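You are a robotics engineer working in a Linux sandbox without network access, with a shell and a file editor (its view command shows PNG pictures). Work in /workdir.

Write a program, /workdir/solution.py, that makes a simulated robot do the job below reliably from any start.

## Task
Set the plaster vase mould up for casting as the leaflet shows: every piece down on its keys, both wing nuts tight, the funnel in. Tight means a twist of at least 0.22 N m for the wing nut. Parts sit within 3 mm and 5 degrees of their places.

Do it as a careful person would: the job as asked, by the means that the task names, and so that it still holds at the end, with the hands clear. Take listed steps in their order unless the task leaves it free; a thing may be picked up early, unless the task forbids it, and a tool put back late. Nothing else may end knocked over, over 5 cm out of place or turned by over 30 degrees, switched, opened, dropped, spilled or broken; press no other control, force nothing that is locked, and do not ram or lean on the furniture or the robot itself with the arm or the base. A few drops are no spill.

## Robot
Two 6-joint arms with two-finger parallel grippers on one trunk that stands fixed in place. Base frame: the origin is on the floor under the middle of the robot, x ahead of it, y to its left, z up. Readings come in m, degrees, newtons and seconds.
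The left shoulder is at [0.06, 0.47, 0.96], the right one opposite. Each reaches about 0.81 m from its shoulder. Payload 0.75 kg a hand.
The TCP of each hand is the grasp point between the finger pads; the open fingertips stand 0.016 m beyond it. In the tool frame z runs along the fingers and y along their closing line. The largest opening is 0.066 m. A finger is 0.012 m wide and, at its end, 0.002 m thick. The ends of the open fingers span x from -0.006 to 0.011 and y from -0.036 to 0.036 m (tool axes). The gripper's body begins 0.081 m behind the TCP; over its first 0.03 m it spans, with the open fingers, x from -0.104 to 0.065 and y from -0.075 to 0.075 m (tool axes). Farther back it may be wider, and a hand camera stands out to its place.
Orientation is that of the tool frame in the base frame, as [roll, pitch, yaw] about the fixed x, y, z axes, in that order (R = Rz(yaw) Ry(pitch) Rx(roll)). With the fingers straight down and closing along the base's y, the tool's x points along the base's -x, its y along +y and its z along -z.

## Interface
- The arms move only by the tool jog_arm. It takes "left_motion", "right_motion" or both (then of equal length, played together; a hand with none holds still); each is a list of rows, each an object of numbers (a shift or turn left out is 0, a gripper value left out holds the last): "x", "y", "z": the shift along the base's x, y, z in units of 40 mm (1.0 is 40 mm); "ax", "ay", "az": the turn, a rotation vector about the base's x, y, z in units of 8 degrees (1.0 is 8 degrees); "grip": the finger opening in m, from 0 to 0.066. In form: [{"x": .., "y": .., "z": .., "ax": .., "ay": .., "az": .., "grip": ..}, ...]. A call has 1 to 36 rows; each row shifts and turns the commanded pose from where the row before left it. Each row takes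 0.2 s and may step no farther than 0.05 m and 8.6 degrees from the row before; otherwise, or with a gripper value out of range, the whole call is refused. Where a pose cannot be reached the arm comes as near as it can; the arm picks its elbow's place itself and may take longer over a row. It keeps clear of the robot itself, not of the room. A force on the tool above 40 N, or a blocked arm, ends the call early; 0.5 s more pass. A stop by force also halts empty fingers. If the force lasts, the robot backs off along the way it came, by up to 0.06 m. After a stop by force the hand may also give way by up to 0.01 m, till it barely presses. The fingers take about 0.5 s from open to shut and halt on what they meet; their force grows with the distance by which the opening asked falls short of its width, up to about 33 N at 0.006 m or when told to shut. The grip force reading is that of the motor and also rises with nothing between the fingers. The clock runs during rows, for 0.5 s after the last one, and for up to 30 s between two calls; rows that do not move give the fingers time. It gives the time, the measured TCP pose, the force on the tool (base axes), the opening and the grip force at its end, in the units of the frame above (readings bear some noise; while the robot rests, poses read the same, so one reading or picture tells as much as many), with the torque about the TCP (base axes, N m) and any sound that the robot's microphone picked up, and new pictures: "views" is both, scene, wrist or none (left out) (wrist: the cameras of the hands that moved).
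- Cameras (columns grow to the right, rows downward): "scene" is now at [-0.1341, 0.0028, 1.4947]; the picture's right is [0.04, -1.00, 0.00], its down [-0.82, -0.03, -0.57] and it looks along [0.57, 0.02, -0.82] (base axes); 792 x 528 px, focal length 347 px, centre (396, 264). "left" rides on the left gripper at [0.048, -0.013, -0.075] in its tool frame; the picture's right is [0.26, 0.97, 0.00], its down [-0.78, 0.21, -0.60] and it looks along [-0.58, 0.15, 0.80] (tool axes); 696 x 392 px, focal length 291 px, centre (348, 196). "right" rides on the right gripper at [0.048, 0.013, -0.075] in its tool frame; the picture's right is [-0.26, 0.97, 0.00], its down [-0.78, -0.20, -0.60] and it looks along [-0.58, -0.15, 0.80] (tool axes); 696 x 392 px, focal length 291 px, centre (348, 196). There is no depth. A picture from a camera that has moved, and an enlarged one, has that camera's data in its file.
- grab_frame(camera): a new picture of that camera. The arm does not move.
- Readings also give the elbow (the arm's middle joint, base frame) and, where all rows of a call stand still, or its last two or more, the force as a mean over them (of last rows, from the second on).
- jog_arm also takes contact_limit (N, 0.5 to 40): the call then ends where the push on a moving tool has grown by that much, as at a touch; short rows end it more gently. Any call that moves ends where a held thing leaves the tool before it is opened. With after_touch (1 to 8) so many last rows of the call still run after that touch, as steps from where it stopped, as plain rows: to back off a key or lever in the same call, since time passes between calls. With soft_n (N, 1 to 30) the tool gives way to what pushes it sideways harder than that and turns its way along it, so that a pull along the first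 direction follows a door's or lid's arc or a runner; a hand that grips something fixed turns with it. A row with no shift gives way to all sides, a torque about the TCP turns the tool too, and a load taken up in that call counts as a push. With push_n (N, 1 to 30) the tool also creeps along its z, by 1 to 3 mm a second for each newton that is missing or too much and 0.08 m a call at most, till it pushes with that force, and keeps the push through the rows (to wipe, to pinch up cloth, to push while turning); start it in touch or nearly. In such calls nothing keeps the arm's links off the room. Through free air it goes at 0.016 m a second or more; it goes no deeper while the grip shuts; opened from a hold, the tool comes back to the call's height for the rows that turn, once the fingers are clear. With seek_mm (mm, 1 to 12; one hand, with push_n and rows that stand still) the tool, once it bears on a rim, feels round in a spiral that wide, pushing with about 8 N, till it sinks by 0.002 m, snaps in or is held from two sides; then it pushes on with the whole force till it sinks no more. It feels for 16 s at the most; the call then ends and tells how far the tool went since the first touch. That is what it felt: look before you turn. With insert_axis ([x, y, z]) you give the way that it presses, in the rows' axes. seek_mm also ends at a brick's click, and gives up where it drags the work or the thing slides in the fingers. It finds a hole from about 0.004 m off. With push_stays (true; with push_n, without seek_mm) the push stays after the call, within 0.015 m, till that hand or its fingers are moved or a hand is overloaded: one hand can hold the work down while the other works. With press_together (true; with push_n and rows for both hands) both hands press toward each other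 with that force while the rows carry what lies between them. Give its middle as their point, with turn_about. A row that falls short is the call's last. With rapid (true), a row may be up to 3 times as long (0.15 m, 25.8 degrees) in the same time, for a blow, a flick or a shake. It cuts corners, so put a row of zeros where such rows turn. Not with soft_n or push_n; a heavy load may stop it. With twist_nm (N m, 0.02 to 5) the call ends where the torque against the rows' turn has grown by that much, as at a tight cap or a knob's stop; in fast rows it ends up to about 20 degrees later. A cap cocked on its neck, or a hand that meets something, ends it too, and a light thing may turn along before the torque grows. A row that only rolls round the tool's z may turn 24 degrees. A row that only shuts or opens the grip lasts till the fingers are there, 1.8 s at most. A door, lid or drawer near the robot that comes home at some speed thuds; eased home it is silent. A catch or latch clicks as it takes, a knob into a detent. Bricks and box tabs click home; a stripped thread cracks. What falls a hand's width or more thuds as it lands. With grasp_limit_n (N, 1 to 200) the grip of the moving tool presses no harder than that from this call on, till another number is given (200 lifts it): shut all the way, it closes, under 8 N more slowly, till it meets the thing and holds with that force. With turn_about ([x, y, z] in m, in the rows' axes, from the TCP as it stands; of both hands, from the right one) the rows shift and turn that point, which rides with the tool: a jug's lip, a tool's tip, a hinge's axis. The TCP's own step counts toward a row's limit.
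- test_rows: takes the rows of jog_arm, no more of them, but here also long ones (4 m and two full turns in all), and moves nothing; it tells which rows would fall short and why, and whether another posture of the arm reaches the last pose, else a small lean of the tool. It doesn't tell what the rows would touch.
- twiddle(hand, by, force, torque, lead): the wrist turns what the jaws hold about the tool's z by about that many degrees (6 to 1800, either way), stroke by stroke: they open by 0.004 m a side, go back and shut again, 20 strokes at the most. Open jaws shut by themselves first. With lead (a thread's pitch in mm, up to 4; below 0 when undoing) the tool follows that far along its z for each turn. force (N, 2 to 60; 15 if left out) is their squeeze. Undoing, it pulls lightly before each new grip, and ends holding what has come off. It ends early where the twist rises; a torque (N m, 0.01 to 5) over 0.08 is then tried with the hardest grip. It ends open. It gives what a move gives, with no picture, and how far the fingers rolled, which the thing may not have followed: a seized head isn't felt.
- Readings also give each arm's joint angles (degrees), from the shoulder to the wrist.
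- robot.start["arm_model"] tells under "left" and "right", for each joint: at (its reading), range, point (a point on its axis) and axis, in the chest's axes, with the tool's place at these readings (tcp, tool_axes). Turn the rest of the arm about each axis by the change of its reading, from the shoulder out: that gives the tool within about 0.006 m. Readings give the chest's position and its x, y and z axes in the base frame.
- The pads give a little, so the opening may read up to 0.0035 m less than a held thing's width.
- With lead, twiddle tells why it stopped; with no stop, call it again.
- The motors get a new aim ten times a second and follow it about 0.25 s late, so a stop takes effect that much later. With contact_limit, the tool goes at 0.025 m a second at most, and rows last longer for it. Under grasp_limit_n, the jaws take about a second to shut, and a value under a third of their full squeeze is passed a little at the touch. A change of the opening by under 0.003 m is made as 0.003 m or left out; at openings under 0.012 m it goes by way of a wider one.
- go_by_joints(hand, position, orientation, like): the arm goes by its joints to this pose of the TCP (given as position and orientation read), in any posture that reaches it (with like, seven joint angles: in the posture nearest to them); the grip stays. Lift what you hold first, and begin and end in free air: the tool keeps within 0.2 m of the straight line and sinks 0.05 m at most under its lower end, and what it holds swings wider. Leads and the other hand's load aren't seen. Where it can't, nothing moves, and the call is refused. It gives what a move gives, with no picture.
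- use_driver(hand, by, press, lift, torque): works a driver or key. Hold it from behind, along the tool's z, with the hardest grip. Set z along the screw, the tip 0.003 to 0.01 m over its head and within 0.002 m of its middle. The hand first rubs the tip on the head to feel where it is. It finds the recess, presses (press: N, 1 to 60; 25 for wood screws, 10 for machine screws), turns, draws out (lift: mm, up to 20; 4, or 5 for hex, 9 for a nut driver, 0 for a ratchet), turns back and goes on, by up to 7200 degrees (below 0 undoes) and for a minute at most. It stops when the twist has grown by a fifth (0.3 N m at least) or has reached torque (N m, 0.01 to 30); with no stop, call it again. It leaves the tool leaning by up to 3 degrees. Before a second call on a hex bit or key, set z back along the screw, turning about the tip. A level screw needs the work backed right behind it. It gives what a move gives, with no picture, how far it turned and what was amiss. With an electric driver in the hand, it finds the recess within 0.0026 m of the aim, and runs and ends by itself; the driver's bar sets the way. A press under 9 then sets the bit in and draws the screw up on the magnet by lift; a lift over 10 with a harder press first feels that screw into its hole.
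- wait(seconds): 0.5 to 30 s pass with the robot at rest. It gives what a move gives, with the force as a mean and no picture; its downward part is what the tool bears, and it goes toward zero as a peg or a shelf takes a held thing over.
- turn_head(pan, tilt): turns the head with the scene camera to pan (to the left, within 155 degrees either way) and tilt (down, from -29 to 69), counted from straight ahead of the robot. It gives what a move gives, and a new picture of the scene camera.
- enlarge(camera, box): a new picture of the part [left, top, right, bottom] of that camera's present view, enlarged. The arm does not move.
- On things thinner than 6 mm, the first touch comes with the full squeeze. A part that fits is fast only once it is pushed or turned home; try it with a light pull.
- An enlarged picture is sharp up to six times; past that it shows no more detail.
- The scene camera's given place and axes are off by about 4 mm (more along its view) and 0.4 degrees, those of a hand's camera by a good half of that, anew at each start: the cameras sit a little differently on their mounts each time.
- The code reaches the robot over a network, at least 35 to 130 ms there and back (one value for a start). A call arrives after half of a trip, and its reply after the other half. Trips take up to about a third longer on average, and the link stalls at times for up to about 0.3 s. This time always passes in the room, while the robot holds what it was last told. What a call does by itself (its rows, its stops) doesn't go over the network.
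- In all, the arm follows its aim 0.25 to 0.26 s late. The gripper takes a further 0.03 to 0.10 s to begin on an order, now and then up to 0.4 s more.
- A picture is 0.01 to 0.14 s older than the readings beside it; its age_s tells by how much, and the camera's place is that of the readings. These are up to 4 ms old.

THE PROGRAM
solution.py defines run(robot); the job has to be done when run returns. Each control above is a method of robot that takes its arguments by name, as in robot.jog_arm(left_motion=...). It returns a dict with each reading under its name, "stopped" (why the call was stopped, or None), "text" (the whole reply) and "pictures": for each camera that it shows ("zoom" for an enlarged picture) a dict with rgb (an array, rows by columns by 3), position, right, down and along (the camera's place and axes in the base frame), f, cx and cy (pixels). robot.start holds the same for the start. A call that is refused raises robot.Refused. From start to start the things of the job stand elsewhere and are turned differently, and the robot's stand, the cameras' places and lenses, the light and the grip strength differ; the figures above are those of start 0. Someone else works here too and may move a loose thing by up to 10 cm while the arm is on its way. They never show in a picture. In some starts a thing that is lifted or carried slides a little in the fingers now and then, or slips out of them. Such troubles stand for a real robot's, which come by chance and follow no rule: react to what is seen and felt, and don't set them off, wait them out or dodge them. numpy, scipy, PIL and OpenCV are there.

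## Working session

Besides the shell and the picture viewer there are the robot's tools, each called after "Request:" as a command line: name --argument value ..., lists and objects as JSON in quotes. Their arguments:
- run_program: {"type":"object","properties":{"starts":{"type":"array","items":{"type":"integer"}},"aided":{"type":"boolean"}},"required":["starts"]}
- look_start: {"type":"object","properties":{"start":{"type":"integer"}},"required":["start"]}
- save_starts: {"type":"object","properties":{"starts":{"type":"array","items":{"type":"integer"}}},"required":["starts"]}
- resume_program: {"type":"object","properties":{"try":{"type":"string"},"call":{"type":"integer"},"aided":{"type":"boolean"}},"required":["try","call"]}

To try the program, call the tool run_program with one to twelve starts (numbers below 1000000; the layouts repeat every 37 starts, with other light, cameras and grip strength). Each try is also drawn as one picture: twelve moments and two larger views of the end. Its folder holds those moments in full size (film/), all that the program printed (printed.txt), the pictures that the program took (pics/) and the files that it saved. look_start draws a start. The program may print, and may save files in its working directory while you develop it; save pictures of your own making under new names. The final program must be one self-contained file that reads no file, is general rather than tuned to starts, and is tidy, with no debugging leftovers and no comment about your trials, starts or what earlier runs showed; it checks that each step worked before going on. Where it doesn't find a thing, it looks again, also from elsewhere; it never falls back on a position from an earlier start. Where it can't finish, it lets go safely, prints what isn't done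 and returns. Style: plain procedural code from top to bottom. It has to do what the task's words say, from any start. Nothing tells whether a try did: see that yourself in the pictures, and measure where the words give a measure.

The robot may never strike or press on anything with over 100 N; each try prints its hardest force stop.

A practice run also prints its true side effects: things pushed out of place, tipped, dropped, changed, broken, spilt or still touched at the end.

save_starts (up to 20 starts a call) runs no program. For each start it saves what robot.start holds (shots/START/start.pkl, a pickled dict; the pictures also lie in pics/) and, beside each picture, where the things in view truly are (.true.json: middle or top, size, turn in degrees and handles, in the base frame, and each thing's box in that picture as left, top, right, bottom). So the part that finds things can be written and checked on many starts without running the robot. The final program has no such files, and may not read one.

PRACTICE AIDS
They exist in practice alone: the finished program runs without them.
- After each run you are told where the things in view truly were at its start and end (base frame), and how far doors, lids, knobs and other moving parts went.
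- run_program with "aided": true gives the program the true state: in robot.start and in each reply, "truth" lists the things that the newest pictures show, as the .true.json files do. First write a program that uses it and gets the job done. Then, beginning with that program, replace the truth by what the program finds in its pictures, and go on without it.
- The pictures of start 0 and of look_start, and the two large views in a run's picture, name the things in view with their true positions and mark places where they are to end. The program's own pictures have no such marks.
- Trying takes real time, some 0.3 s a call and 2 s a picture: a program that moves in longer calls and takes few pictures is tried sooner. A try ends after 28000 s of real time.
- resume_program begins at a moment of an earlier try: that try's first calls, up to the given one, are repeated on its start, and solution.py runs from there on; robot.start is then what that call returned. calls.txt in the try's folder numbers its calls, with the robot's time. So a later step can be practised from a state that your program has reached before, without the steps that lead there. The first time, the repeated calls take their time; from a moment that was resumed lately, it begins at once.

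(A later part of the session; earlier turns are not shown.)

```bash
cd /workdir/dev; cat p0_head.py p1_shapes.py p2_fit.py
```

```text
"""Sets the plaster vase mould up for casting: foot, halves, top, bar, wing nuts, funnel."""
import functools
import itertools
from types import SimpleNamespace

import cv2
import numpy as np
from scipy.spatial import ConvexHull
from scipy.spatial.transform import Rotation

MM = 0.001
X, Y, Z = np.eye(3)
np.set_printoptions(precision=4, suppress=True, linewidth=170)  # DBG
DBG = []  # DBG
SHOWN = [0]  # DBG
def show(view, poses, names, forms, tag, second=None):  # DBG
    ims = []  # DBG
    for v in (view, second) if second else (view,):  # DBG
        im = v["rgb"].clip(0, 255).astype("uint8")[..., ::-1].copy()  # DBG
        for n in names:  # DBG
            for p in visible_edges(v, poses, n, forms)[1]: cv2.circle(im, tuple((p * 16).astype(int).tolist()), 10, (0, 0, 255), -1, cv2.LINE_AA, 4)  # DBG
        ims.append(cv2.copyMakeBorder(im, 0, 528 - im.shape[0], 0, 0, cv2.BORDER_CONSTANT) if second else im)  # DBG
    SHOWN[0] += 1; cv2.imwrite(f"o{SHOWN[0]:03d}_{tag}.jpg", np.hstack(ims)); dbg(f"      [o{SHOWN[0]:03d}]")  # DBG
def dbg(*a): DBG.append(' '.join(str(x) for x in a)); open('dbg.txt', 'a').write(DBG[-1] + '\n')  # DBG


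# ---------------------------------------------------------------- poses

def pose(at=(0, 0, 0), turn=(0, 0, 0)):
    """A 4 x 4 pose from a position and a rotation vector in degrees."""
    T = np.eye(4)
    T[:3, :3] = cv2.Rodrigues(np.radians(np.array(turn, float)))[0]
    T[:3, 3] = at
    return T


def flat(x, y, z, yaw=0.0):
    return pose((x, y, z), (0, 0, yaw))


def inv(T):
    back = np.eye(4)
    back[:3, :3] = T[:3, :3].T
    back[:3, 3] = -T[:3, :3].T @ T[:3, 3]
    return back


def carry(T, points):
    return np.asarray(points) @ T[:3, :3].T + T[:3, 3]


def size(v):
    return float(np.linalg.norm(v))


def yaw_of(T):
    return float(np.degrees(np.arctan2(T[1, 0], T[0, 0])))


def tilt_of(T):
    return float(np.degrees(np.arccos(np.clip(T[2, 2], -1, 1))))


def wrap(angle, period=360.0):
    return (angle + period / 2) % period - period / 2


def gap(goal, now):
    """Shift (m) and turn (degrees), in the outer axes, that take one pose to another."""
    turn = Rotation.from_matrix(goal[:3, :3] @ now[:3, :3].T).as_rotvec(degrees=True)
    return goal[:3, 3] - now[:3, 3], turn


def nudged(T, shift=(0, 0, 0), turn=(0, 0, 0)):
    """The pose shifted, and turned about its own origin, in the outer axes."""
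    new = pose(T[:3, 3] + shift, turn)
    new[:3, :3] = new[:3, :3] @ T[:3, :3]
    return new


def raised(T, height):
    return nudged(T, (0, 0, height))


# ---------------------------------------------------------------- shapes (drawn in mm)
# An edge sample is a row: point, tangent, the normals of its two faces, 1 if it is a hollow edge.

def line(a, b, face1, face2, step=2.0):
    a, b = np.array(a, float), np.array(b, float)
    count = max(2, round(size(b - a) / step))
    points = a + np.outer((np.arange(count) + 0.5) / count, b - a)
    rest = np.r_[(b - a) / size(b - a), face1, face2, 0]
    return np.c_[points * MM, np.tile(rest, (count, 1))]


def arc(x, y, z, radius, face=1, wall=1, slope=0.0, hollow=0, span=360, step=2.0):
    """A level circle between a flat face (up or down) and a wall (outward or inward)."""
    count = max(8, round(np.radians(span) * radius / step))
    a = np.radians(span) * ((np.arange(count) + 0.5) / count - 0.5)
    c, s, o = np.cos(a), np.sin(a), np.zeros(count)
    return np.c_[(x + radius * c) * MM, (y + radius * s) * MM, o + z * MM, -s, c, o,
                 o, o, o + face, wall * c, wall * s, o + slope, o + hollow]


def block(length, width, height, notch=(0, 0)):
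    """Edges of a block; notch gives the radii of a cavity in its -x face, below and above."""
    a, b, edges = length / 2, width / 2, []
    for z, face, radius in ((0, -Z, notch[0]), (height, Z, notch[1])):
        edges.append(line((a, -b, z), (a, b, z), face, X))
        for s in (-1, 1):
            edges.append(line((-a, s * b, z), (a, s * b, z), face, s * Y))
            edges.append(line((-a, s * radius, z), (-a, s * b, z), face, -X))
    for sx, sy in itertools.product((-1, 1), repeat=2):
        edges.append(line((sx * a, sy * b, 0), (sx * a, sy * b, height), sx * X, sy * Y))
    return edges


def box(xs, ys, zs):
    return np.array(list(itertools.product(xs, ys, zs)), float)


def drum(x, y, z0, r0, z1, r1):
    a = np.radians(np.arange(0, 360, 45))
    return np.vstack([np.c_[x + r * np.cos(a), y + r * np.sin(a), 0 * a + z]
                      for z, r in ((z0, r0), (z1, r1))])


def solid(corners):
    """The planes of the convex body round these corners."""
    planes = ConvexHull(np.array(corners, float) * MM).equations
    return planes[np.unique(planes.round(6), axis=0, return_index=True)[1]]


def shape(dims, edges, solids, cones=(), keys=(), period=180, tint=(0, 0, 0)):
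    """cones are x, y, z0, r0, z1, r1; keys stand on the top face; period is the symmetry."""
    edges, cones, top = list(edges), list(cones), dims[2]
    for x, y in keys:
        edges += [arc(x, y, top + KEY_HEIGHT, KEY_TIP, slope=0.37),
                  arc(x, y, top, KEY_ROOT, slope=0.37, hollow=1)]
        cones.append((x, y, top, KEY_ROOT, top + KEY_HEIGHT, KEY_TIP))
    edges = np.vstack(edges)
    face = box(*(np.linspace(-0.4, 0.4, int(d / 12) + 2) * d for d in dims[:2]), [top]) * MM
    walls = [drum(x, y, z, r, z, r)[:8:2] * MM for x, y, z0, r0, z1, r1 in cones
             for z, r in np.linspace((z0, r0), (z1, r1), int((z1 - z0) / 6) + 2)]
    return {"dims": np.array(dims) * MM, "edges": edges, "period": period, "tint": np.array(tint),
            "cones": np.array(cones, float).reshape(-1, 6) * MM, "solids": [solid(s) for s in solids],
            "corners": np.vstack(solids) * MM, "face": face, "skin": np.vstack([edges[::3, :3], face] + walls)}


def slab(dims, extra=(), notch=(0, 0), solids=(), **more):
    body = box((-dims[0] / 2, dims[0] / 2), (-dims[1] / 2, dims[1] / 2), (0, dims[2]))
    return shape(dims, block(*dims, notch) + list(extra), [body] + list(solids), **more)


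def half(notch, keys, tint):
    return slab((56, 56, 36), [arc(-28, 0, 36, notch[1], wall=-1, span=180)], notch,
                keys=keys, period=360, tint=tint)


def wing_nut():
    edges = [arc(0, 0, HUB_TOP, 8.55, step=0.8), arc(0, 0, HUB_TOP, 4.4, wall=-1, step=0.5),
             arc(0, 0, 0, 9, face=-1, step=1.2)]
    solids = [drum(0, 0, 0, 8.8, HUB_TOP - 0.3, 8.8)]
    for s in (-1, 1):
        rim = [np.array([s * r, 0, z])
               for r, z in ((9, 2.3), (14, 3), (20, 14), (19, 19.9), (14, 19.9), (8.8, 11.4))]
        faces = [s * np.cross(b - a, Y) / size(b - a) * -1 for a, b in zip(rim, rim[1:])]
        for k, face in enumerate(faces):
            edges += [line(rim[k] + 1.9 * side, rim[k + 1] + 1.9 * side, face, side, 1.0)
                      for side in (Y, -Y)]
            if k:
                edges.append(line(rim[k] - 1.6 * Y, rim[k] + 1.6 * Y, faces[k - 1], face, 1.0))
        solids.append([p + 1.9 * side for p in rim for side in (Y, -Y)])
    return shape((40, 18, 20), edges, solids, [(0, 0, 0.5, 9, HUB_TOP - 0.5, 9)])


def funnel():
    edges = [arc(0, 0, 52, 25, step=1.5), arc(0, 0, 52, 23, wall=-1, slope=0.6, step=1.5),
             arc(0, 0, 0, 7.2, face=-1, slope=-0.6, step=1.0), arc(0, 0, SPOUT, 13.3, face=-1, slope=-0.6)]
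    return shape((50, 50, 52), edges,
                 [np.vstack([drum(0, 0, SPOUT, 13.3, 42, 25), drum(0, 0, 43, 25, 51.7, 25)]),
                  drum(0, 0, 3, 8.5, SPOUT, 8.5)],
                 [(0, 0, 3, 8.55, SPOUT, 8.55), (0, 0, SPOUT, 13.3, 42, 25), (0, 0, 42, 25, 52, 25)],
                 period=1, tint=(-1, 2, -1))


@functools.lru_cache
def gripper(opening):
    """The fingers' edges, and the bodies of fingers, rail, wrist and cameras, in the tool frame."""
    edges, solids = [], []
    for s in (-1, 1):
        mirror, out = np.array([1, s, 1]), np.array([0, opening / MM / 2, 0])
        a, b, c, d, e = ((np.array(p) + out) * mirror for p in FINGER_EDGES)
        edges += [line(a, (b[0], a[1], a[2]), -s * Y, Z, 0.5), line(a, c, -s * Y, -X), line(d, e, s * Y, X)]
        solids.append((np.vstack([box((-2, 10), (-0.5, 4), [16.5]), box((-27, 25), (5, 30), [-45]),
                                  box((-30, 30), (7, 32), [-68])]) + out) * mirror)
    solids += [box((-26, 26), (-77, 77), (-108, -78)), box((-40, 35), (-30, 30), (-230, -95)),
               box((44, 65), (-23, 23), (-97, -73)),
               np.vstack([box([-104], (-23, 23), [-94]), box([-60], (-23, 23), [-112]),
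                          box((-115, -40), (-23, 23), [-135]), box([-115], (-23, 23), [-115])])]
    return shape((0, 0, 0), edges, solids)


KEY_ROOT, KEY_TIP, KEY_HEIGHT = 5.45, 3.55, 5.6
ROD_X, ROD_TOP, HUB_TOP, SPOUT = 76, 148, 10.9, 24
FINGER_EDGES = [(-0.6, -0.6, 15), (7.5, -0.6, 15), (-13.9, 3.1, -22), (8.7, 2.8, 15), (16.4, 17.9, -22)]
SHAPES = {
    "base": shape((200, 110, 14),
                  block(199.8, 109.3, 13.7) + [arc(x, 0, ROD_TOP, 3.05, slope=1, step=0.7) for x in (-ROD_X, ROD_X)],
                  [box((-99.9, 99.9), (-54.6, 54.6), (0, 13.7))]
                  + [drum(x, 0, 14, 3.7, ROD_TOP - 1, 3.7) for x in (-ROD_X, ROD_X)],
                  cones=[(x, 0, low, r, high, r) for x in (-ROD_X, ROD_X)
                         for low, high, r in ((16, 116, 3.7), (120, ROD_TOP - 2, 3.95))],
                  keys=[(-40, 0), (40, 0)]),
    "foot": slab((112, 56, 18), keys=itertools.product((-45, 45), (-17, 17))),
    "blue": half((12, 19.8), [(3, -18), (3, 18)], (-1, 0, 1)),
    "pink": half((20, 9.4), [(17, -9.5), (17, 9.5)], (2, -1, -1)),
    "top": slab((112, 56, 16), [arc(0, 0, 16, 9.5, wall=-1, step=1)], tint=(1, 1, -2)),
    "bar": slab((184, 36, 12), [arc(x, 0, 12, r, wall=-1, step=1)
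                                for x, r in ((-ROD_X, 4.9), (0, 9.5), (ROD_X, 4.9))]),
    "nut": wing_nut(),
    "funnel": funnel(),
    "board": slab((800, 320, 10), [arc(200, 0, 26, 15, step=1), arc(200, 0, 26, 8, wall=-1, step=1)],
                  solids=[drum(200, 0, 10, 15, 25.7, 15)], cones=[(200, 0, 10, 15, 26, 15)], period=360),
}

PARTS = ["foot", "blue1", "blue2", "pink1", "pink2", "top", "bar", "nut1", "nut2", "funnel"]
FORMS = {name: SHAPES[name.rstrip("12")] for name in PARTS + ["base", "board"]}
TABLE, BOARD = 0.75, 0.76

# ---------------------------------------------------------------- fitting shapes to pictures
# A view rides on a rig (a hand or the head); poses maps the names of rigs and things to poses.

def camera_pose(picture):
    T = np.eye(4)
    axes = np.array([picture[k] for k in ("right", "down", "along")], float).T
    u, _, vt = np.linalg.svd(axes)
    T[:3, :3], T[:3, 3] = u @ vt, picture["position"]
    return T


def make_view(picture, rig, mount):
    return {"rig": rig, "mount": mount, "f": picture["f"], "blurs": {},
            "centre": np.array([picture["cx"], picture["cy"]]) - 0.5,
            "rgb": np.asarray(picture["rgb"], np.float32)[..., :3]}


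def blurred(view, step):
    if step not in view["blurs"]:
        view["blurs"][step] = cv2.GaussianBlur(view["rgb"], (0, 0), 0.8 * step)
    return view["blurs"][step]


def project(view, camera, points):
    """Pixels and depths of points."""
    q = (points - camera[:3, 3]) @ camera[:3, :3]
    depth = np.maximum(q[..., 2], 1e-3)
    return view["centre"] + view["f"] * q[..., :2] / depth[..., None], depth


def sample(image, pixels):
    pixels = pixels.astype(np.float32)
    return cv2.remap(image, pixels[..., 0], pixels[..., 1], cv2.INTER_LINEAR,
                     borderMode=cv2.BORDER_REPLICATE)


def within(view, pixels, margin=3):
    height, width = view["rgb"].shape[:2]
    return np.all((pixels >= margin) & (pixels <= (width - 1 - margin, height - 1 - margin)), axis=-1)


def hidden(points, eye, solids):
    """Which points lie behind one of the solids, given as (planes, pose); the eye's own housing aside."""
    behind = np.zeros(len(points), bool)
    for planes, T in solids:
        planes = planes @ inv(T) + (0, 0, 0, 0.2 * MM)
        at_eye = planes @ np.r_[eye, 1]
        if at_eye.max() > 0.005:
            at_points = points @ planes[:, :3].T + planes[:, 3]
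            rate = at_eye - at_points
            cross = -at_points / np.where(np.abs(rate) < 1e-12, 1e-12, rate)
            enter = np.where(rate < 0, cross, 0).max(axis=1)
            leave = np.where(rate >= 0, cross, 1).min(axis=1)
            behind |= np.maximum(enter, 0) < np.minimum(leave, 1)
    return behind


def outline(form, eye):
    """Points and tangents of the edges that face an eye, all in the thing's own frame."""
    edges = form["edges"]
    sight = eye - edges[:, :3]
    sight /= np.linalg.norm(sight, axis=1)[:, None]
    one, two = (np.sum(sight * edges[:, k:k + 3], axis=1) for k in (6, 9))
    low, high = np.minimum(one, two), np.maximum(one, two)
    shown = np.where(edges[:, 12] > 0, low > 0.05, high > 0.05)
    rows = [edges[shown, :6]]
    for x, y, z0, r0, z1, r1 in form["cones"]:
        spread = (r0 + (r1 - r0) / (z1 - z0) * (eye[2] - z0)) / np.hypot(eye[0] - x, eye[1] - y)
        if abs(spread) < 0.95:
            for side in (-1, 1):
                a = np.arctan2(eye[1] - y, eye[0] - x) + side * np.arccos(spread)
                ends = [np.array([x + r * np.cos(a), y + r * np.sin(a), z]) / MM
                        for z, r in ((z0, r0), (z1, r1))]
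                rows.append(line(*ends, Z, Z)[:, :6])
    rows = np.vstack(rows)
    return rows[:, :3], rows[:, 3:]


def visible_edges(view, poses, name, forms):
    """The thing's edge samples that a view shows: own points, pixels, picture normals, depths."""
    camera, T = poses[view["rig"]] @ view["mount"], poses[name]
    own, tangents = outline(forms[name], carry(inv(T), camera[:3, 3]))
    points = carry(T, own)
    pixels, depth = project(view, camera, points)
    along = project(view, camera, points + 1e-4 * tangents @ T[:3, :3].T)[0] - pixels
    length = np.linalg.norm(along, axis=1)
    keep = within(view, pixels) & (depth > 0.015) & (length * depth / view["f"] > 2e-5)
    keep[keep] = ~hidden(points[keep], camera[:3, 3], solids_of(poses, forms))
    normals = along[keep, ::-1] * (-1, 1) / length[keep, None]
    return own[keep], pixels[keep], normals, depth[keep]


def solids_of(poses, forms):
    return [(planes, poses[name]) for name, form in forms.items() if name in poses
            for planes in form["solids"]]


def edges_across(view, pixels, normals, spread):
    """Offsets and strengths of the picture's edges along each sample's normal."""
    step = int(np.clip(np.median(spread) / 2.5, 1, 4))
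    count = int(np.clip(3 * spread.max() / step + 2, 4, 30))
    offsets = step * np.arange(-count, count + 1.0)
    grid = pixels[:, None] + offsets[:, None] * normals[:, None]
    along = normals[:, None, ::-1] * (1, -1)
    colours = sum(sample(blurred(view, step), grid + k * step * along) for k in (-1.5, 0, 1.5)) / 3
    change = (colours[:, 2:] - colours[:, :-2]) / 2
    grey = change.mean(axis=2, keepdims=True)
    slope = np.linalg.norm(grey + 2 * (change - grey), axis=2)
    before, peak, after = slope[:, :-2], slope[:, 1:-1], slope[:, 2:]
    fine = 0.5 * (before - after) / np.minimum(before - 2 * peak + after, -1e-6)
    strength = np.where((peak >= before) & (peak > after), peak ** 2 / (peak ** 2 + 64), 0)
    return offsets[2:-2] + step * np.clip(fine, -0.5, 0.5), strength


def fit(links, poses, forms, free, spreads=(2.0, 1.2, 0.7, 0.4, 0.25)):
    """Moves the free poses till the edges of each (view, thing) link lie on the picture's.

    free maps a name to (expected pose, its slack in mm and degrees about the outer axes).
    Gives for each link the share of its samples that lie on an edge, and their number.
    """
    column = {name: 6 * k for k, name in enumerate(free)}
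    support = [(0.0, 0)] * len(links)
    for spread_mm in spreads:
        traces = []
        for k, (view, name) in enumerate(links):
            own, pixels, normals, depth = visible_edges(view, poses, name, forms)
            support[k] = (0.0, 0)
            if len(own) >= 4:
                spread = np.maximum(spread_mm * MM * view["f"] / depth, 0.8)
                traces.append((k, own, pixels, normals, spread,
                               *edges_across(view, pixels, normals, spread)))
        for _ in range(3):
            H, g = np.zeros((6 * len(free),) * 2), np.zeros(6 * len(free))
            for name, (expected, slack) in free.items():
                shift, turn = gap(expected, poses[name])
                weight = 1 / np.r_[np.array(slack[:3]) * MM, np.radians(slack[3:])] ** 2
                span = np.arange(6) + column[name]
                H[span, span] += weight
                g[span] += weight * np.r_[shift, np.radians(turn)]
            for k, own, pixels, normals, spread, offsets, strength in traces:
                view, name = links[k]
                camera, points = poses[view["rig"]] @ view["mount"], carry(poses[name], own)
                now, depth = project(view, camera, points)
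                miss = offsets - np.sum((now - pixels) * normals, axis=1)[:, None]
                pull = strength * np.exp(-0.5 * (miss / spread[:, None]) ** 2)
                total = pull.sum(axis=1)
                support[k] = (float(np.mean(pull.max(axis=1) > 0.15)), len(own))
                error = np.sum(pull * miss, axis=1) / (total + 1e-9)
                weight = total / (total + 0.2) / (1.0 + spread ** 2)
                inward = np.c_[normals * view["f"], -np.sum(normals * (now - view["centre"]), axis=1)]
                rate = inward / depth[:, None] @ camera[:3, :3].T
                J = np.zeros((len(own), len(g)))
                for key, sign in ((name, 1), (view["rig"], -1)):
                    if key in free:
                        lever = np.cross(points - poses[key][:3, 3], rate)
                        J[:, column[key]:column[key] + 6] += sign * np.c_[rate, lever]
                H += J.T @ (J * weight[:, None])
                g += J.T @ (weight * error)
            step = np.linalg.solve(H, g)
            for name, c in column.items():
                poses[name] = nudged(poses[name], step[c:c + 3], np.degrees(step[c + 3:c + 6]))
    return support


def edge_maps(rgb, bins=8):
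    """For each of some directions, how clearly an edge runs across it at each pixel."""
    smooth = cv2.GaussianBlur(rgb, (0, 0), 0.7)
    smooth = 2 * smooth - smooth.mean(axis=2, keepdims=True)
    gx, gy = (cv2.Sobel(smooth, cv2.CV_32F, *d) / 8 for d in ((1, 0), (0, 1)))
    xx, xy, yy = (np.einsum("ijk,ijk->ij", a, b) for a, b in ((gx, gx), (gx, gy), (gy, gy)))
    maps = []
    for a in np.arange(bins) * np.pi / bins:
        across = (xx - yy) * np.float32(np.cos(2 * a)) + xy * np.float32(2 * np.sin(2 * a))
        maps.append(across / (xx + yy + 100))
    return np.array(maps)


def votes(maps, pixels, normals, low, high):
    """Mean edge match of the samples for each whole shift from low up to high (column, row)."""
    bins, height, width = maps.shape
    total = np.zeros((high[1] - low[1], high[0] - low[0]), np.float32)
    which = np.round(np.arctan2(normals[:, 1], normals[:, 0]) * bins / np.pi).astype(int) % bins
    for (u, v), k in zip(np.round(pixels).astype(int) + low, which):
        u0, v0 = max(u, 0), max(v, 0)
        u1, v1 = min(u + total.shape[1], width), min(v + total.shape[0], height)
        if u1 > u0 and v1 > v0:
            total[v0 - v:v1 - v, u0 - u:u1 - u] += maps[k, v0:v1, u0:u1]
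    return total / max(len(pixels), 1)


def peaks(score, count, apart):
    """The (value, column, row) of the highest separate peaks."""
    score, found = score.copy(), []
    for _ in range(count):
        _, value, _, (u, v) = cv2.minMaxLoc(score)
        found.append((value, u, v))
        cv2.circle(score, (u, v), apart, -1.0, -1)
    return found


def likely_shifts(view, poses, names, forms, reach_mm, count=3):
    """Shifts across the view (m, outer axes) that bring the things' edges onto the picture's."""
    camera = poses[view["rig"]] @ view["mount"]
    seen = [visible_edges(view, poses, name, forms) for name in names]
    pixels, normals, depth = (np.concatenate([s[k] for s in seen]) for k in (1, 2, 3))
    if len(pixels) < 12:
        return []
    per_mm = view["f"] * MM / np.median(depth)
    cell_mm = np.clip(np.ptp(pixels, axis=0).max() / per_mm / 60, 0.6, 1.3)
    scale = min(1.0, 1 / (per_mm * cell_mm))
    maps = edge_maps(cv2.resize(view["rgb"], None, fx=scale, fy=scale, interpolation=cv2.INTER_AREA))
    maps = np.array([cv2.GaussianBlur(m, (0, 0), 1.0) for m in maps])
    reach = int(reach_mm * per_mm * scale) + 2
    score = votes(maps, (pixels + 0.5) * scale - 0.5, normals, (-reach, -reach), (reach + 1, reach + 1))
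    return [camera[:3, :2] @ (np.array([u, v]) - reach) * MM / (scale * per_mm)
            for _, u, v in peaks(score, count, 4)]
```

```bash
cd /workdir/dev; cat p3_arm.py p4_find.py
```

```text
# ---------------------------------------------------------------- the arms' kinematics

JOINTS = [0, 1, 3, 4, 5, 6]
PLAY = np.array([0.11, 0.8, 0.36, 0.14, 0.15, 0.15])  # degrees of aim that friction swallows
STILL = np.array([0.04, 0.1, 0.1, 0.1, 0.1, 0.15])  # a joint with less to turn is left to its friction
SAG = np.array([0, -0.9, -0.5, 0, 0.1, 0])  # the aim that bears the arm's weight, before any is learned
WIDE = 0.066


def read_pose(reply, hand):
    T = pose(reply[hand + "_position"])
    T[:3, :3] = Rotation.from_euler("xyz", reply[hand + "_orientation"], degrees=True).as_matrix()
    return T


def new_arm(start, hand):
    """An arm's geometry, from the robot's own model, and what is known of its state."""
    model, chest = start["arm_model"][hand], np.array(start["chest position"])
    points, read = np.array(model["point"])[JOINTS] + chest, read_pose(start, hand)
    tool = pose(model["tcp"] + chest)
    tool[:3, :3] = Rotation.from_matrix(np.array(model["tool_axes"]).T).as_matrix()
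    at = np.array(model["at"])[JOINTS]
    return SimpleNamespace(
        name=hand, side=1 if hand == "left" else -1, points=points, tool=tool, at=at,
        axes=np.array(model["axis"])[JOINTS], limits=np.array(model["range"])[JOINTS],
        shoulder=points[1], hand_length=size(tool[:3, 3] - points[4]),
        reach=size(points[2] - points[1]) + size(points[4] - points[2]),
        told_mount=inv(read) @ camera_pose(start["pictures"][hand]), mount=None,
        read=read, aim=read, angles=at, bias=SAG, doubt=10.0,
        error=(np.zeros(3), np.zeros(3)), width=start[hand + "_width"], held=None, hold=None, parked=False)


def forward(arm, angles):
    """The tool's pose at these joint angles, and its shift (m) and turn for a degree of each."""
    T, axes, points = np.eye(4), [], []
    for point, axis, change in zip(arm.points, arm.axes, angles - arm.at):
        axes.append(T[:3, :3] @ axis)
        points.append(carry(T, point))
        joint = pose(point, axis * change)
        joint[:3, 3] -= joint[:3, :3] @ point
        T = T @ joint
    T = T @ arm.tool
    return T, np.c_[np.radians(np.cross(axes, T[:3, 3] - np.array(points))), axes].T


def solve_joints(arm, goal, angles):
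    for _ in range(15):
        T, J = forward(arm, angles)
        step = np.linalg.lstsq(J, np.concatenate(gap(goal, T)), rcond=1e-7)[0]
        angles = angles + step * min(1.0, 25 / (np.abs(step).max() + 1e-9))
        if np.abs(step).max() < 1e-2:
            break
    return angles


def wrist_of(arm, T):
    """From the shoulder to the wrist, for this pose of the tool."""
    return T[:3, 3] - arm.hand_length * T[:3, 2] - arm.shoulder


def spare_reach(arm, T):
    return arm.reach - size(wrist_of(arm, T))


def posture(arm, T):
    """The elbow-up joint angles for a pose of the tool."""
    wrist = wrist_of(arm, T)
    azimuth = np.degrees(np.arctan2(wrist[1], wrist[0]))
    roll = arm.side * wrap(yaw_of(T) - 180 - azimuth)
    angles = solve_joints(arm, T, np.array([-arm.side * azimuth, 25, 85, 0, 65, roll]))
    angles[5] = wrap(angles[5])
    return angles


def upright(at, yaw, lean=0.0):
    """A pose of the tool with its fingers down; a lean takes the wrist toward the camera's side."""
    return pose(at, (0, 0, yaw)) @ pose(turn=(0, 180 - lean, 0))


def true_pose(arm):
    return nudged(arm.read, *arm.error)


def as_read(arm, T):
    return nudged(T, -arm.error[0], -arm.error[1])


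# ---------------------------------------------------------------- moving

def note(job, reply):
    """Takes in a reply's readings."""
    job.reply = reply
    for arm in job.arms:
        arm.read, arm.width = read_pose(reply, arm.name), reply[arm.name + "_width"]
        arm.angles = solve_joints(arm, arm.read, np.array(reply[arm.name + "_joint angles"])[JOINTS])
    return reply


def jog(job, plans, grip=None, **options):
    """Plays the aims of (arm, aims) pairs together; tells whether all of it ran."""
    for first in range(0, len(plans[0][1]), 36):
        motions = {}
        for arm, aims in plans:
            rows = motions[arm.name + "_motion"] = []
            for aim in aims[first:first + 36]:
                shift, turn = gap(aim, arm.aim)
                rows.append(dict(zip(("x", "y", "z", "ax", "ay", "az"), np.r_[shift / 0.04, turn / 8].tolist())))
                arm.aim, arm.parked = aim, False
            if grip is not None:
                rows[0]["grip"] = float(grip)
        reply = note(job, job.robot.jog_arm(views="none", **motions, **options))
        if reply["stopped"] or "out of reach" in reply["text"]:
            dbg("STOPPED", reply["stopped"], [l for l in reply["text"].split("\n") if "reach" in l])  # DBG
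            for arm, _ in plans:
                arm.aim, arm.doubt = arm.read, 10.0
            return False
    return True


def set_grip(job, arms, opening, **options):
    jog(job, [(arm, [arm.aim] * 3) for arm in arms], opening, **options)


def led_aims(arm, path):
    """Aims for a path of joint angles that lead each joint by its play, in the way it turns."""
    aims, turned, way = [], arm.angles, np.zeros(6)
    for angles in path:
        moves = np.abs(angles - turned) > STILL
        way, turned = np.where(moves, np.sign(angles - turned), way), np.where(moves, angles, turned)
        aims.append(forward(arm, angles + arm.bias + way * PLAY)[0])
    return aims


def follow(job, paths, free=True, **options):
    """Moves (arm, joint path) pairs together. In free air a share of the miss at the end is learned,
    the larger the farther the arm has come."""
    for arm, path in paths:
        arm.doubt += 0.15 + (size(gap(forward(arm, path[-1])[0], arm.read)[0]) / 0.025) ** 2
    before = [arm.angles for arm, _ in paths]  # DBG
    ran = jog(job, [(arm, led_aims(arm, path + path[-1:])) for arm, path in paths], **options)
    for (arm, path), b in zip(paths, before): open("moves.txt", "a").write(f"{job.reply['time_s']} {arm.name[0]} {int(free)} n{len(path)} want {(path[-1] - b).round(2)} miss {(path[-1] - arm.angles).round(2)} bias {arm.bias.round(2)} d {arm.doubt:.1f} mm {(gap(arm.read, forward(arm, path[-1])[0])[0] / MM).round(1)}\n")  # DBG
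    if ran and free:
        for arm, path in paths:
            miss = path[-1] - arm.angles
            arm.doubt = arm.doubt / (arm.doubt + 1)
            arm.bias = arm.bias + arm.doubt * miss * min(1.0, 2.5 / (np.abs(miss).max() + 1e-9))
    return ran


def eased(count):
    """Shares of a way, from rest to rest, that take no step longer than one in count."""
    steps = np.minimum(np.minimum(np.arange(1, count + 3), np.arange(count + 2, 0, -1)), 3)
    return np.cumsum(steps) / steps.sum()


def straight(arm, angles, goal, step=0.012):
    """The joint path from these angles along a straight line to a pose, as the arm reads it."""
    start, path = forward(arm, angles)[0], []
    shift, turn = gap(goal, start)
    for share in eased(int(max(size(shift) / step, size(turn) / 3)) + 1):
        angles = solve_joints(arm, in_reach(arm, nudged(start, share * shift, share * turn), 0.003), angles)
        path.append(angles)
    return path


def swept(arm, angles, goal):
    """The joint path on which all joints turn evenly from these angles to those."""
    shares = np.linspace(0, 1, 6)[:, None]
    stations = [forward(arm, between)[0] for between in angles + shares * (goal - angles)]
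    gaps = [gap(b, a) for a, b in zip(stations, stations[1:])]
    count = int(5 * max(max(size(shift) / 0.03, size(turn) / 6.5) for shift, turn in gaps)) + 1
    return list(angles + eased(count)[:, None] * (goal - angles))


def in_reach(arm, T, spare=0.008):
    """The pose, leant toward the shoulder as far as it takes to reach it."""
    for _ in range(60):
        short = spare - spare_reach(arm, T)
        if short < 1e-4:
            break
        axis = np.cross(T[:3, 2], wrist_of(arm, T))
        T = nudged(T, turn=axis / size(axis) * min(2.0, short / 0.0035))
    return T


def shift_by(job, arm, shift, step=0.012, **options):
    return follow(job, [(arm, straight(arm, arm.angles, nudged(arm.read, shift), step))], **options)


def glide(job, arm, goal, step=0.012, **options):
    """Moves the tool along a straight line to a true pose."""
    return follow(job, [(arm, straight(arm, arm.angles, as_read(arm, goal), step))], **options)


def miss_of(arm, goal, points):
    """How far the worst of these points of the tool is off; its height counts less."""
    off = carry(goal, points) - carry(true_pose(arm), points)
    return max(np.linalg.norm(off[:, :2], axis=1).max(), 0.7 * np.abs(off[:, 2]).max())


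def settle(job, arm, goal, points, slack):
    """Corrects the tool till these points of it are within the slack of a true pose."""
    for attempt in range(8):
        dbg("   settle", round(miss_of(arm, goal, points) / MM, 1), *((g * k).round(1) for g, k in zip(gap(goal, true_pose(arm)), (1000, 1))))  # DBG
        if miss_of(arm, goal, points) < slack * max(1, attempt / 4):
            break
        if not glide(job, arm, goal):
            return False
    return miss_of(arm, goal, points) < 2.5 * slack


# ---------------------------------------------------------------- finding things

LEVEL = (6, 6, 0.2, 0.1, 0.1, 6)  # the slack of a thing that stands on a level top


def overhead(view, poses, centre, extent, cell):
    """A patch of the table as the same camera would show it if it looked straight down."""
    camera = poses[view["rig"]] @ view["mount"]
    down = pose(camera[:3, 3])
    down[:3, :3] = np.array([-Y, -X, -Z]).T
    columns, rows = np.meshgrid(np.arange(int(extent[1] / cell)), np.arange(int(extent[0] / cell)))
    corner = np.array(centre) + np.array(extent) / 2
    points = np.dstack([corner[0] - cell * rows, corner[1] - cell * columns, 0 * rows + BOARD])
    coarse = cell * view["f"] / size(np.r_[centre, BOARD] - camera[:3, 3])
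    rgb = sample(cv2.GaussianBlur(view["rgb"], (0, 0), 0.4 * coarse), project(view, camera, points)[0])
    return {"rig": view["rig"], "mount": inv(poses[view["rig"]]) @ down, "maps": edge_maps(rgb), "rgb": rgb,
            "f": (camera[2, 3] - BOARD) / cell, "centre": (corner - camera[:2, 3])[::-1] / cell,
            "middle": np.array(centre), "cell": cell}


def likely_poses(patch, poses, name, count):
    """The best (score, pose) guesses for a thing that stands anywhere in an overhead patch."""
    form, (rows, columns) = FORMS[name], patch["rgb"].shape[:2]
    floor = TABLE if name == "board" else BOARD
    level = form["dims"][2]
    maps = np.array([cv2.GaussianBlur(m, (0, 0), 1.0) for m in patch["maps"]])
    step = np.degrees(3 * patch["cell"] / (form["dims"][0] / 2))
    yaws = np.linspace(0, form["period"], int(form["period"] / step) + 2)[:-1]
    low, high, scores = (-(columns // 2), -(rows // 2)), (columns // 2, rows // 2), []
    for yaw in yaws:
        trial = {patch["rig"]: poses[patch["rig"]], name: flat(*patch["middle"], floor, yaw)}
        own, pixels, normals, _ = visible_edges(patch, trial, name, FORMS)
        near = np.flatnonzero(np.abs(own[:, 2] - level) < 0.021)
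        near = near[np.linspace(0, len(near) - 1, min(len(near), 90)).astype(int)]
        scores.append(votes(maps, pixels[near], normals[near], low, high))
    height = (poses[patch["rig"]] @ patch["mount"])[2, 3] - floor - level
    return [(value, flat(*(patch["middle"] - (np.array([v, u]) + low[::-1]) * height / patch["f"]), floor,
                         yaws[np.argmax([score[v, u] for score in scores])]))
            for value, u, v in peaks(np.max(scores, axis=0), count, 5)]


def footprint(name, T, margin=0.0):
    length, width = FORMS[name]["dims"][:2] + 2 * margin
    return tuple(T[:2, 3] / MM), (length / MM, width / MM), yaw_of(T)


def overlap(one, two):
    return cv2.rotatedRectangleIntersection(one, two)[0] != cv2.INTERSECT_NONE


def over_board(board, point, margin=0.0):
    return bool(np.all(np.abs(carry(inv(board), point)[:2]) < FORMS["board"]["dims"][:2] / 2 - margin))


def tint_fits(view, poses, name):
    form, camera = FORMS[name], poses[view["rig"]] @ view["mount"]
    colour = sample(view["rgb"], project(view, camera, carry(poses[name], form["face"]))[0][None])[0].mean(axis=0)
    return colour @ form["tint"] >= 0.5 * size(colour - colour.mean()) * size(form["tint"])


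def enough(name):
    """The share of a thing's edges that a picture has to bear out."""
    return 0.58 if name == "funnel" else 0.72


def check_guess(view, poses, name, guess):
    """Fits a thing from a guess; gives the share of its edges that the view bears out, and its pose.
    The share is None where the view shows too little of the place."""
    trial, eye = poses | {name: guess}, (poses[view["rig"]] @ view["mount"])[:3, 3]
    (share, count), = fit([(view, name)], trial, FORMS, {name: (guess, LEVEL)}, (2.5, 1.5, 0.9, 0.6))
    middle = carry(trial[name], FORMS[name]["dims"] * Z / 2)
    if name != "board" and abs(guess[2, 3] - BOARD) < 0.004 and not over_board(poses["board"], middle, -0.002):
        lower = nudged(trial[name], (middle - eye) * (TABLE - guess[2, 3]) / (middle - eye)[2])
        return check_guess(view, poses, name, lower)
    if count < 0.3 * len(outline(FORMS[name], carry(inv(guess), eye))[0]):
        return None, guess
    return share * (1 if tint_fits(view, trial, name) else 0.7), trial[name]


def leaflet_frame(board):
    """The middle of the board's far edge, with x pointing away; the leaflet stands behind it."""
    return flat(*board[:2, 3], TABLE, wrap(yaw_of(board) + 90, 180)) @ pose((FORMS["board"]["dims"][1] / 2, 0, 0))


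def search(patches, poses, name):
    """Looks for a thing in (view, patch) pairs, where nothing else is known to be; gives its pose or None."""
    count = 16 if name.startswith("nut") else 6
    guesses = [(value, T, view) for view, patch in patches for value, T in likely_poses(patch, poses, name, count)]
    taken = [footprint(other, poses[other], -0.007) for other in poses if other in FORMS and other != "board"]
    checks = []
    for _, T, view in sorted(guesses, key=lambda guess: -guess[0]):
        behind = carry(inv(leaflet_frame(poses["board"])), T[:3, 3]) if "board" in poses else np.zeros(3)
        if (behind[0] < 0.06 or abs(behind[1]) > 0.3) and len(checks) < count and \
                not any(overlap(footprint(name, T, -0.005), place) for place in taken):
            checks.append(check_guess(view, poses, name, T))
    share, T = max(checks, key=lambda check: check[0] or 0.0, default=(None, None))
    dbg("  search", name, share and round(share, 2), T is not None and (T[:3, 3].round(3), round(yaw_of(T))))  # DBG
    return T if (share or 0.0) > enough(name) else None
```

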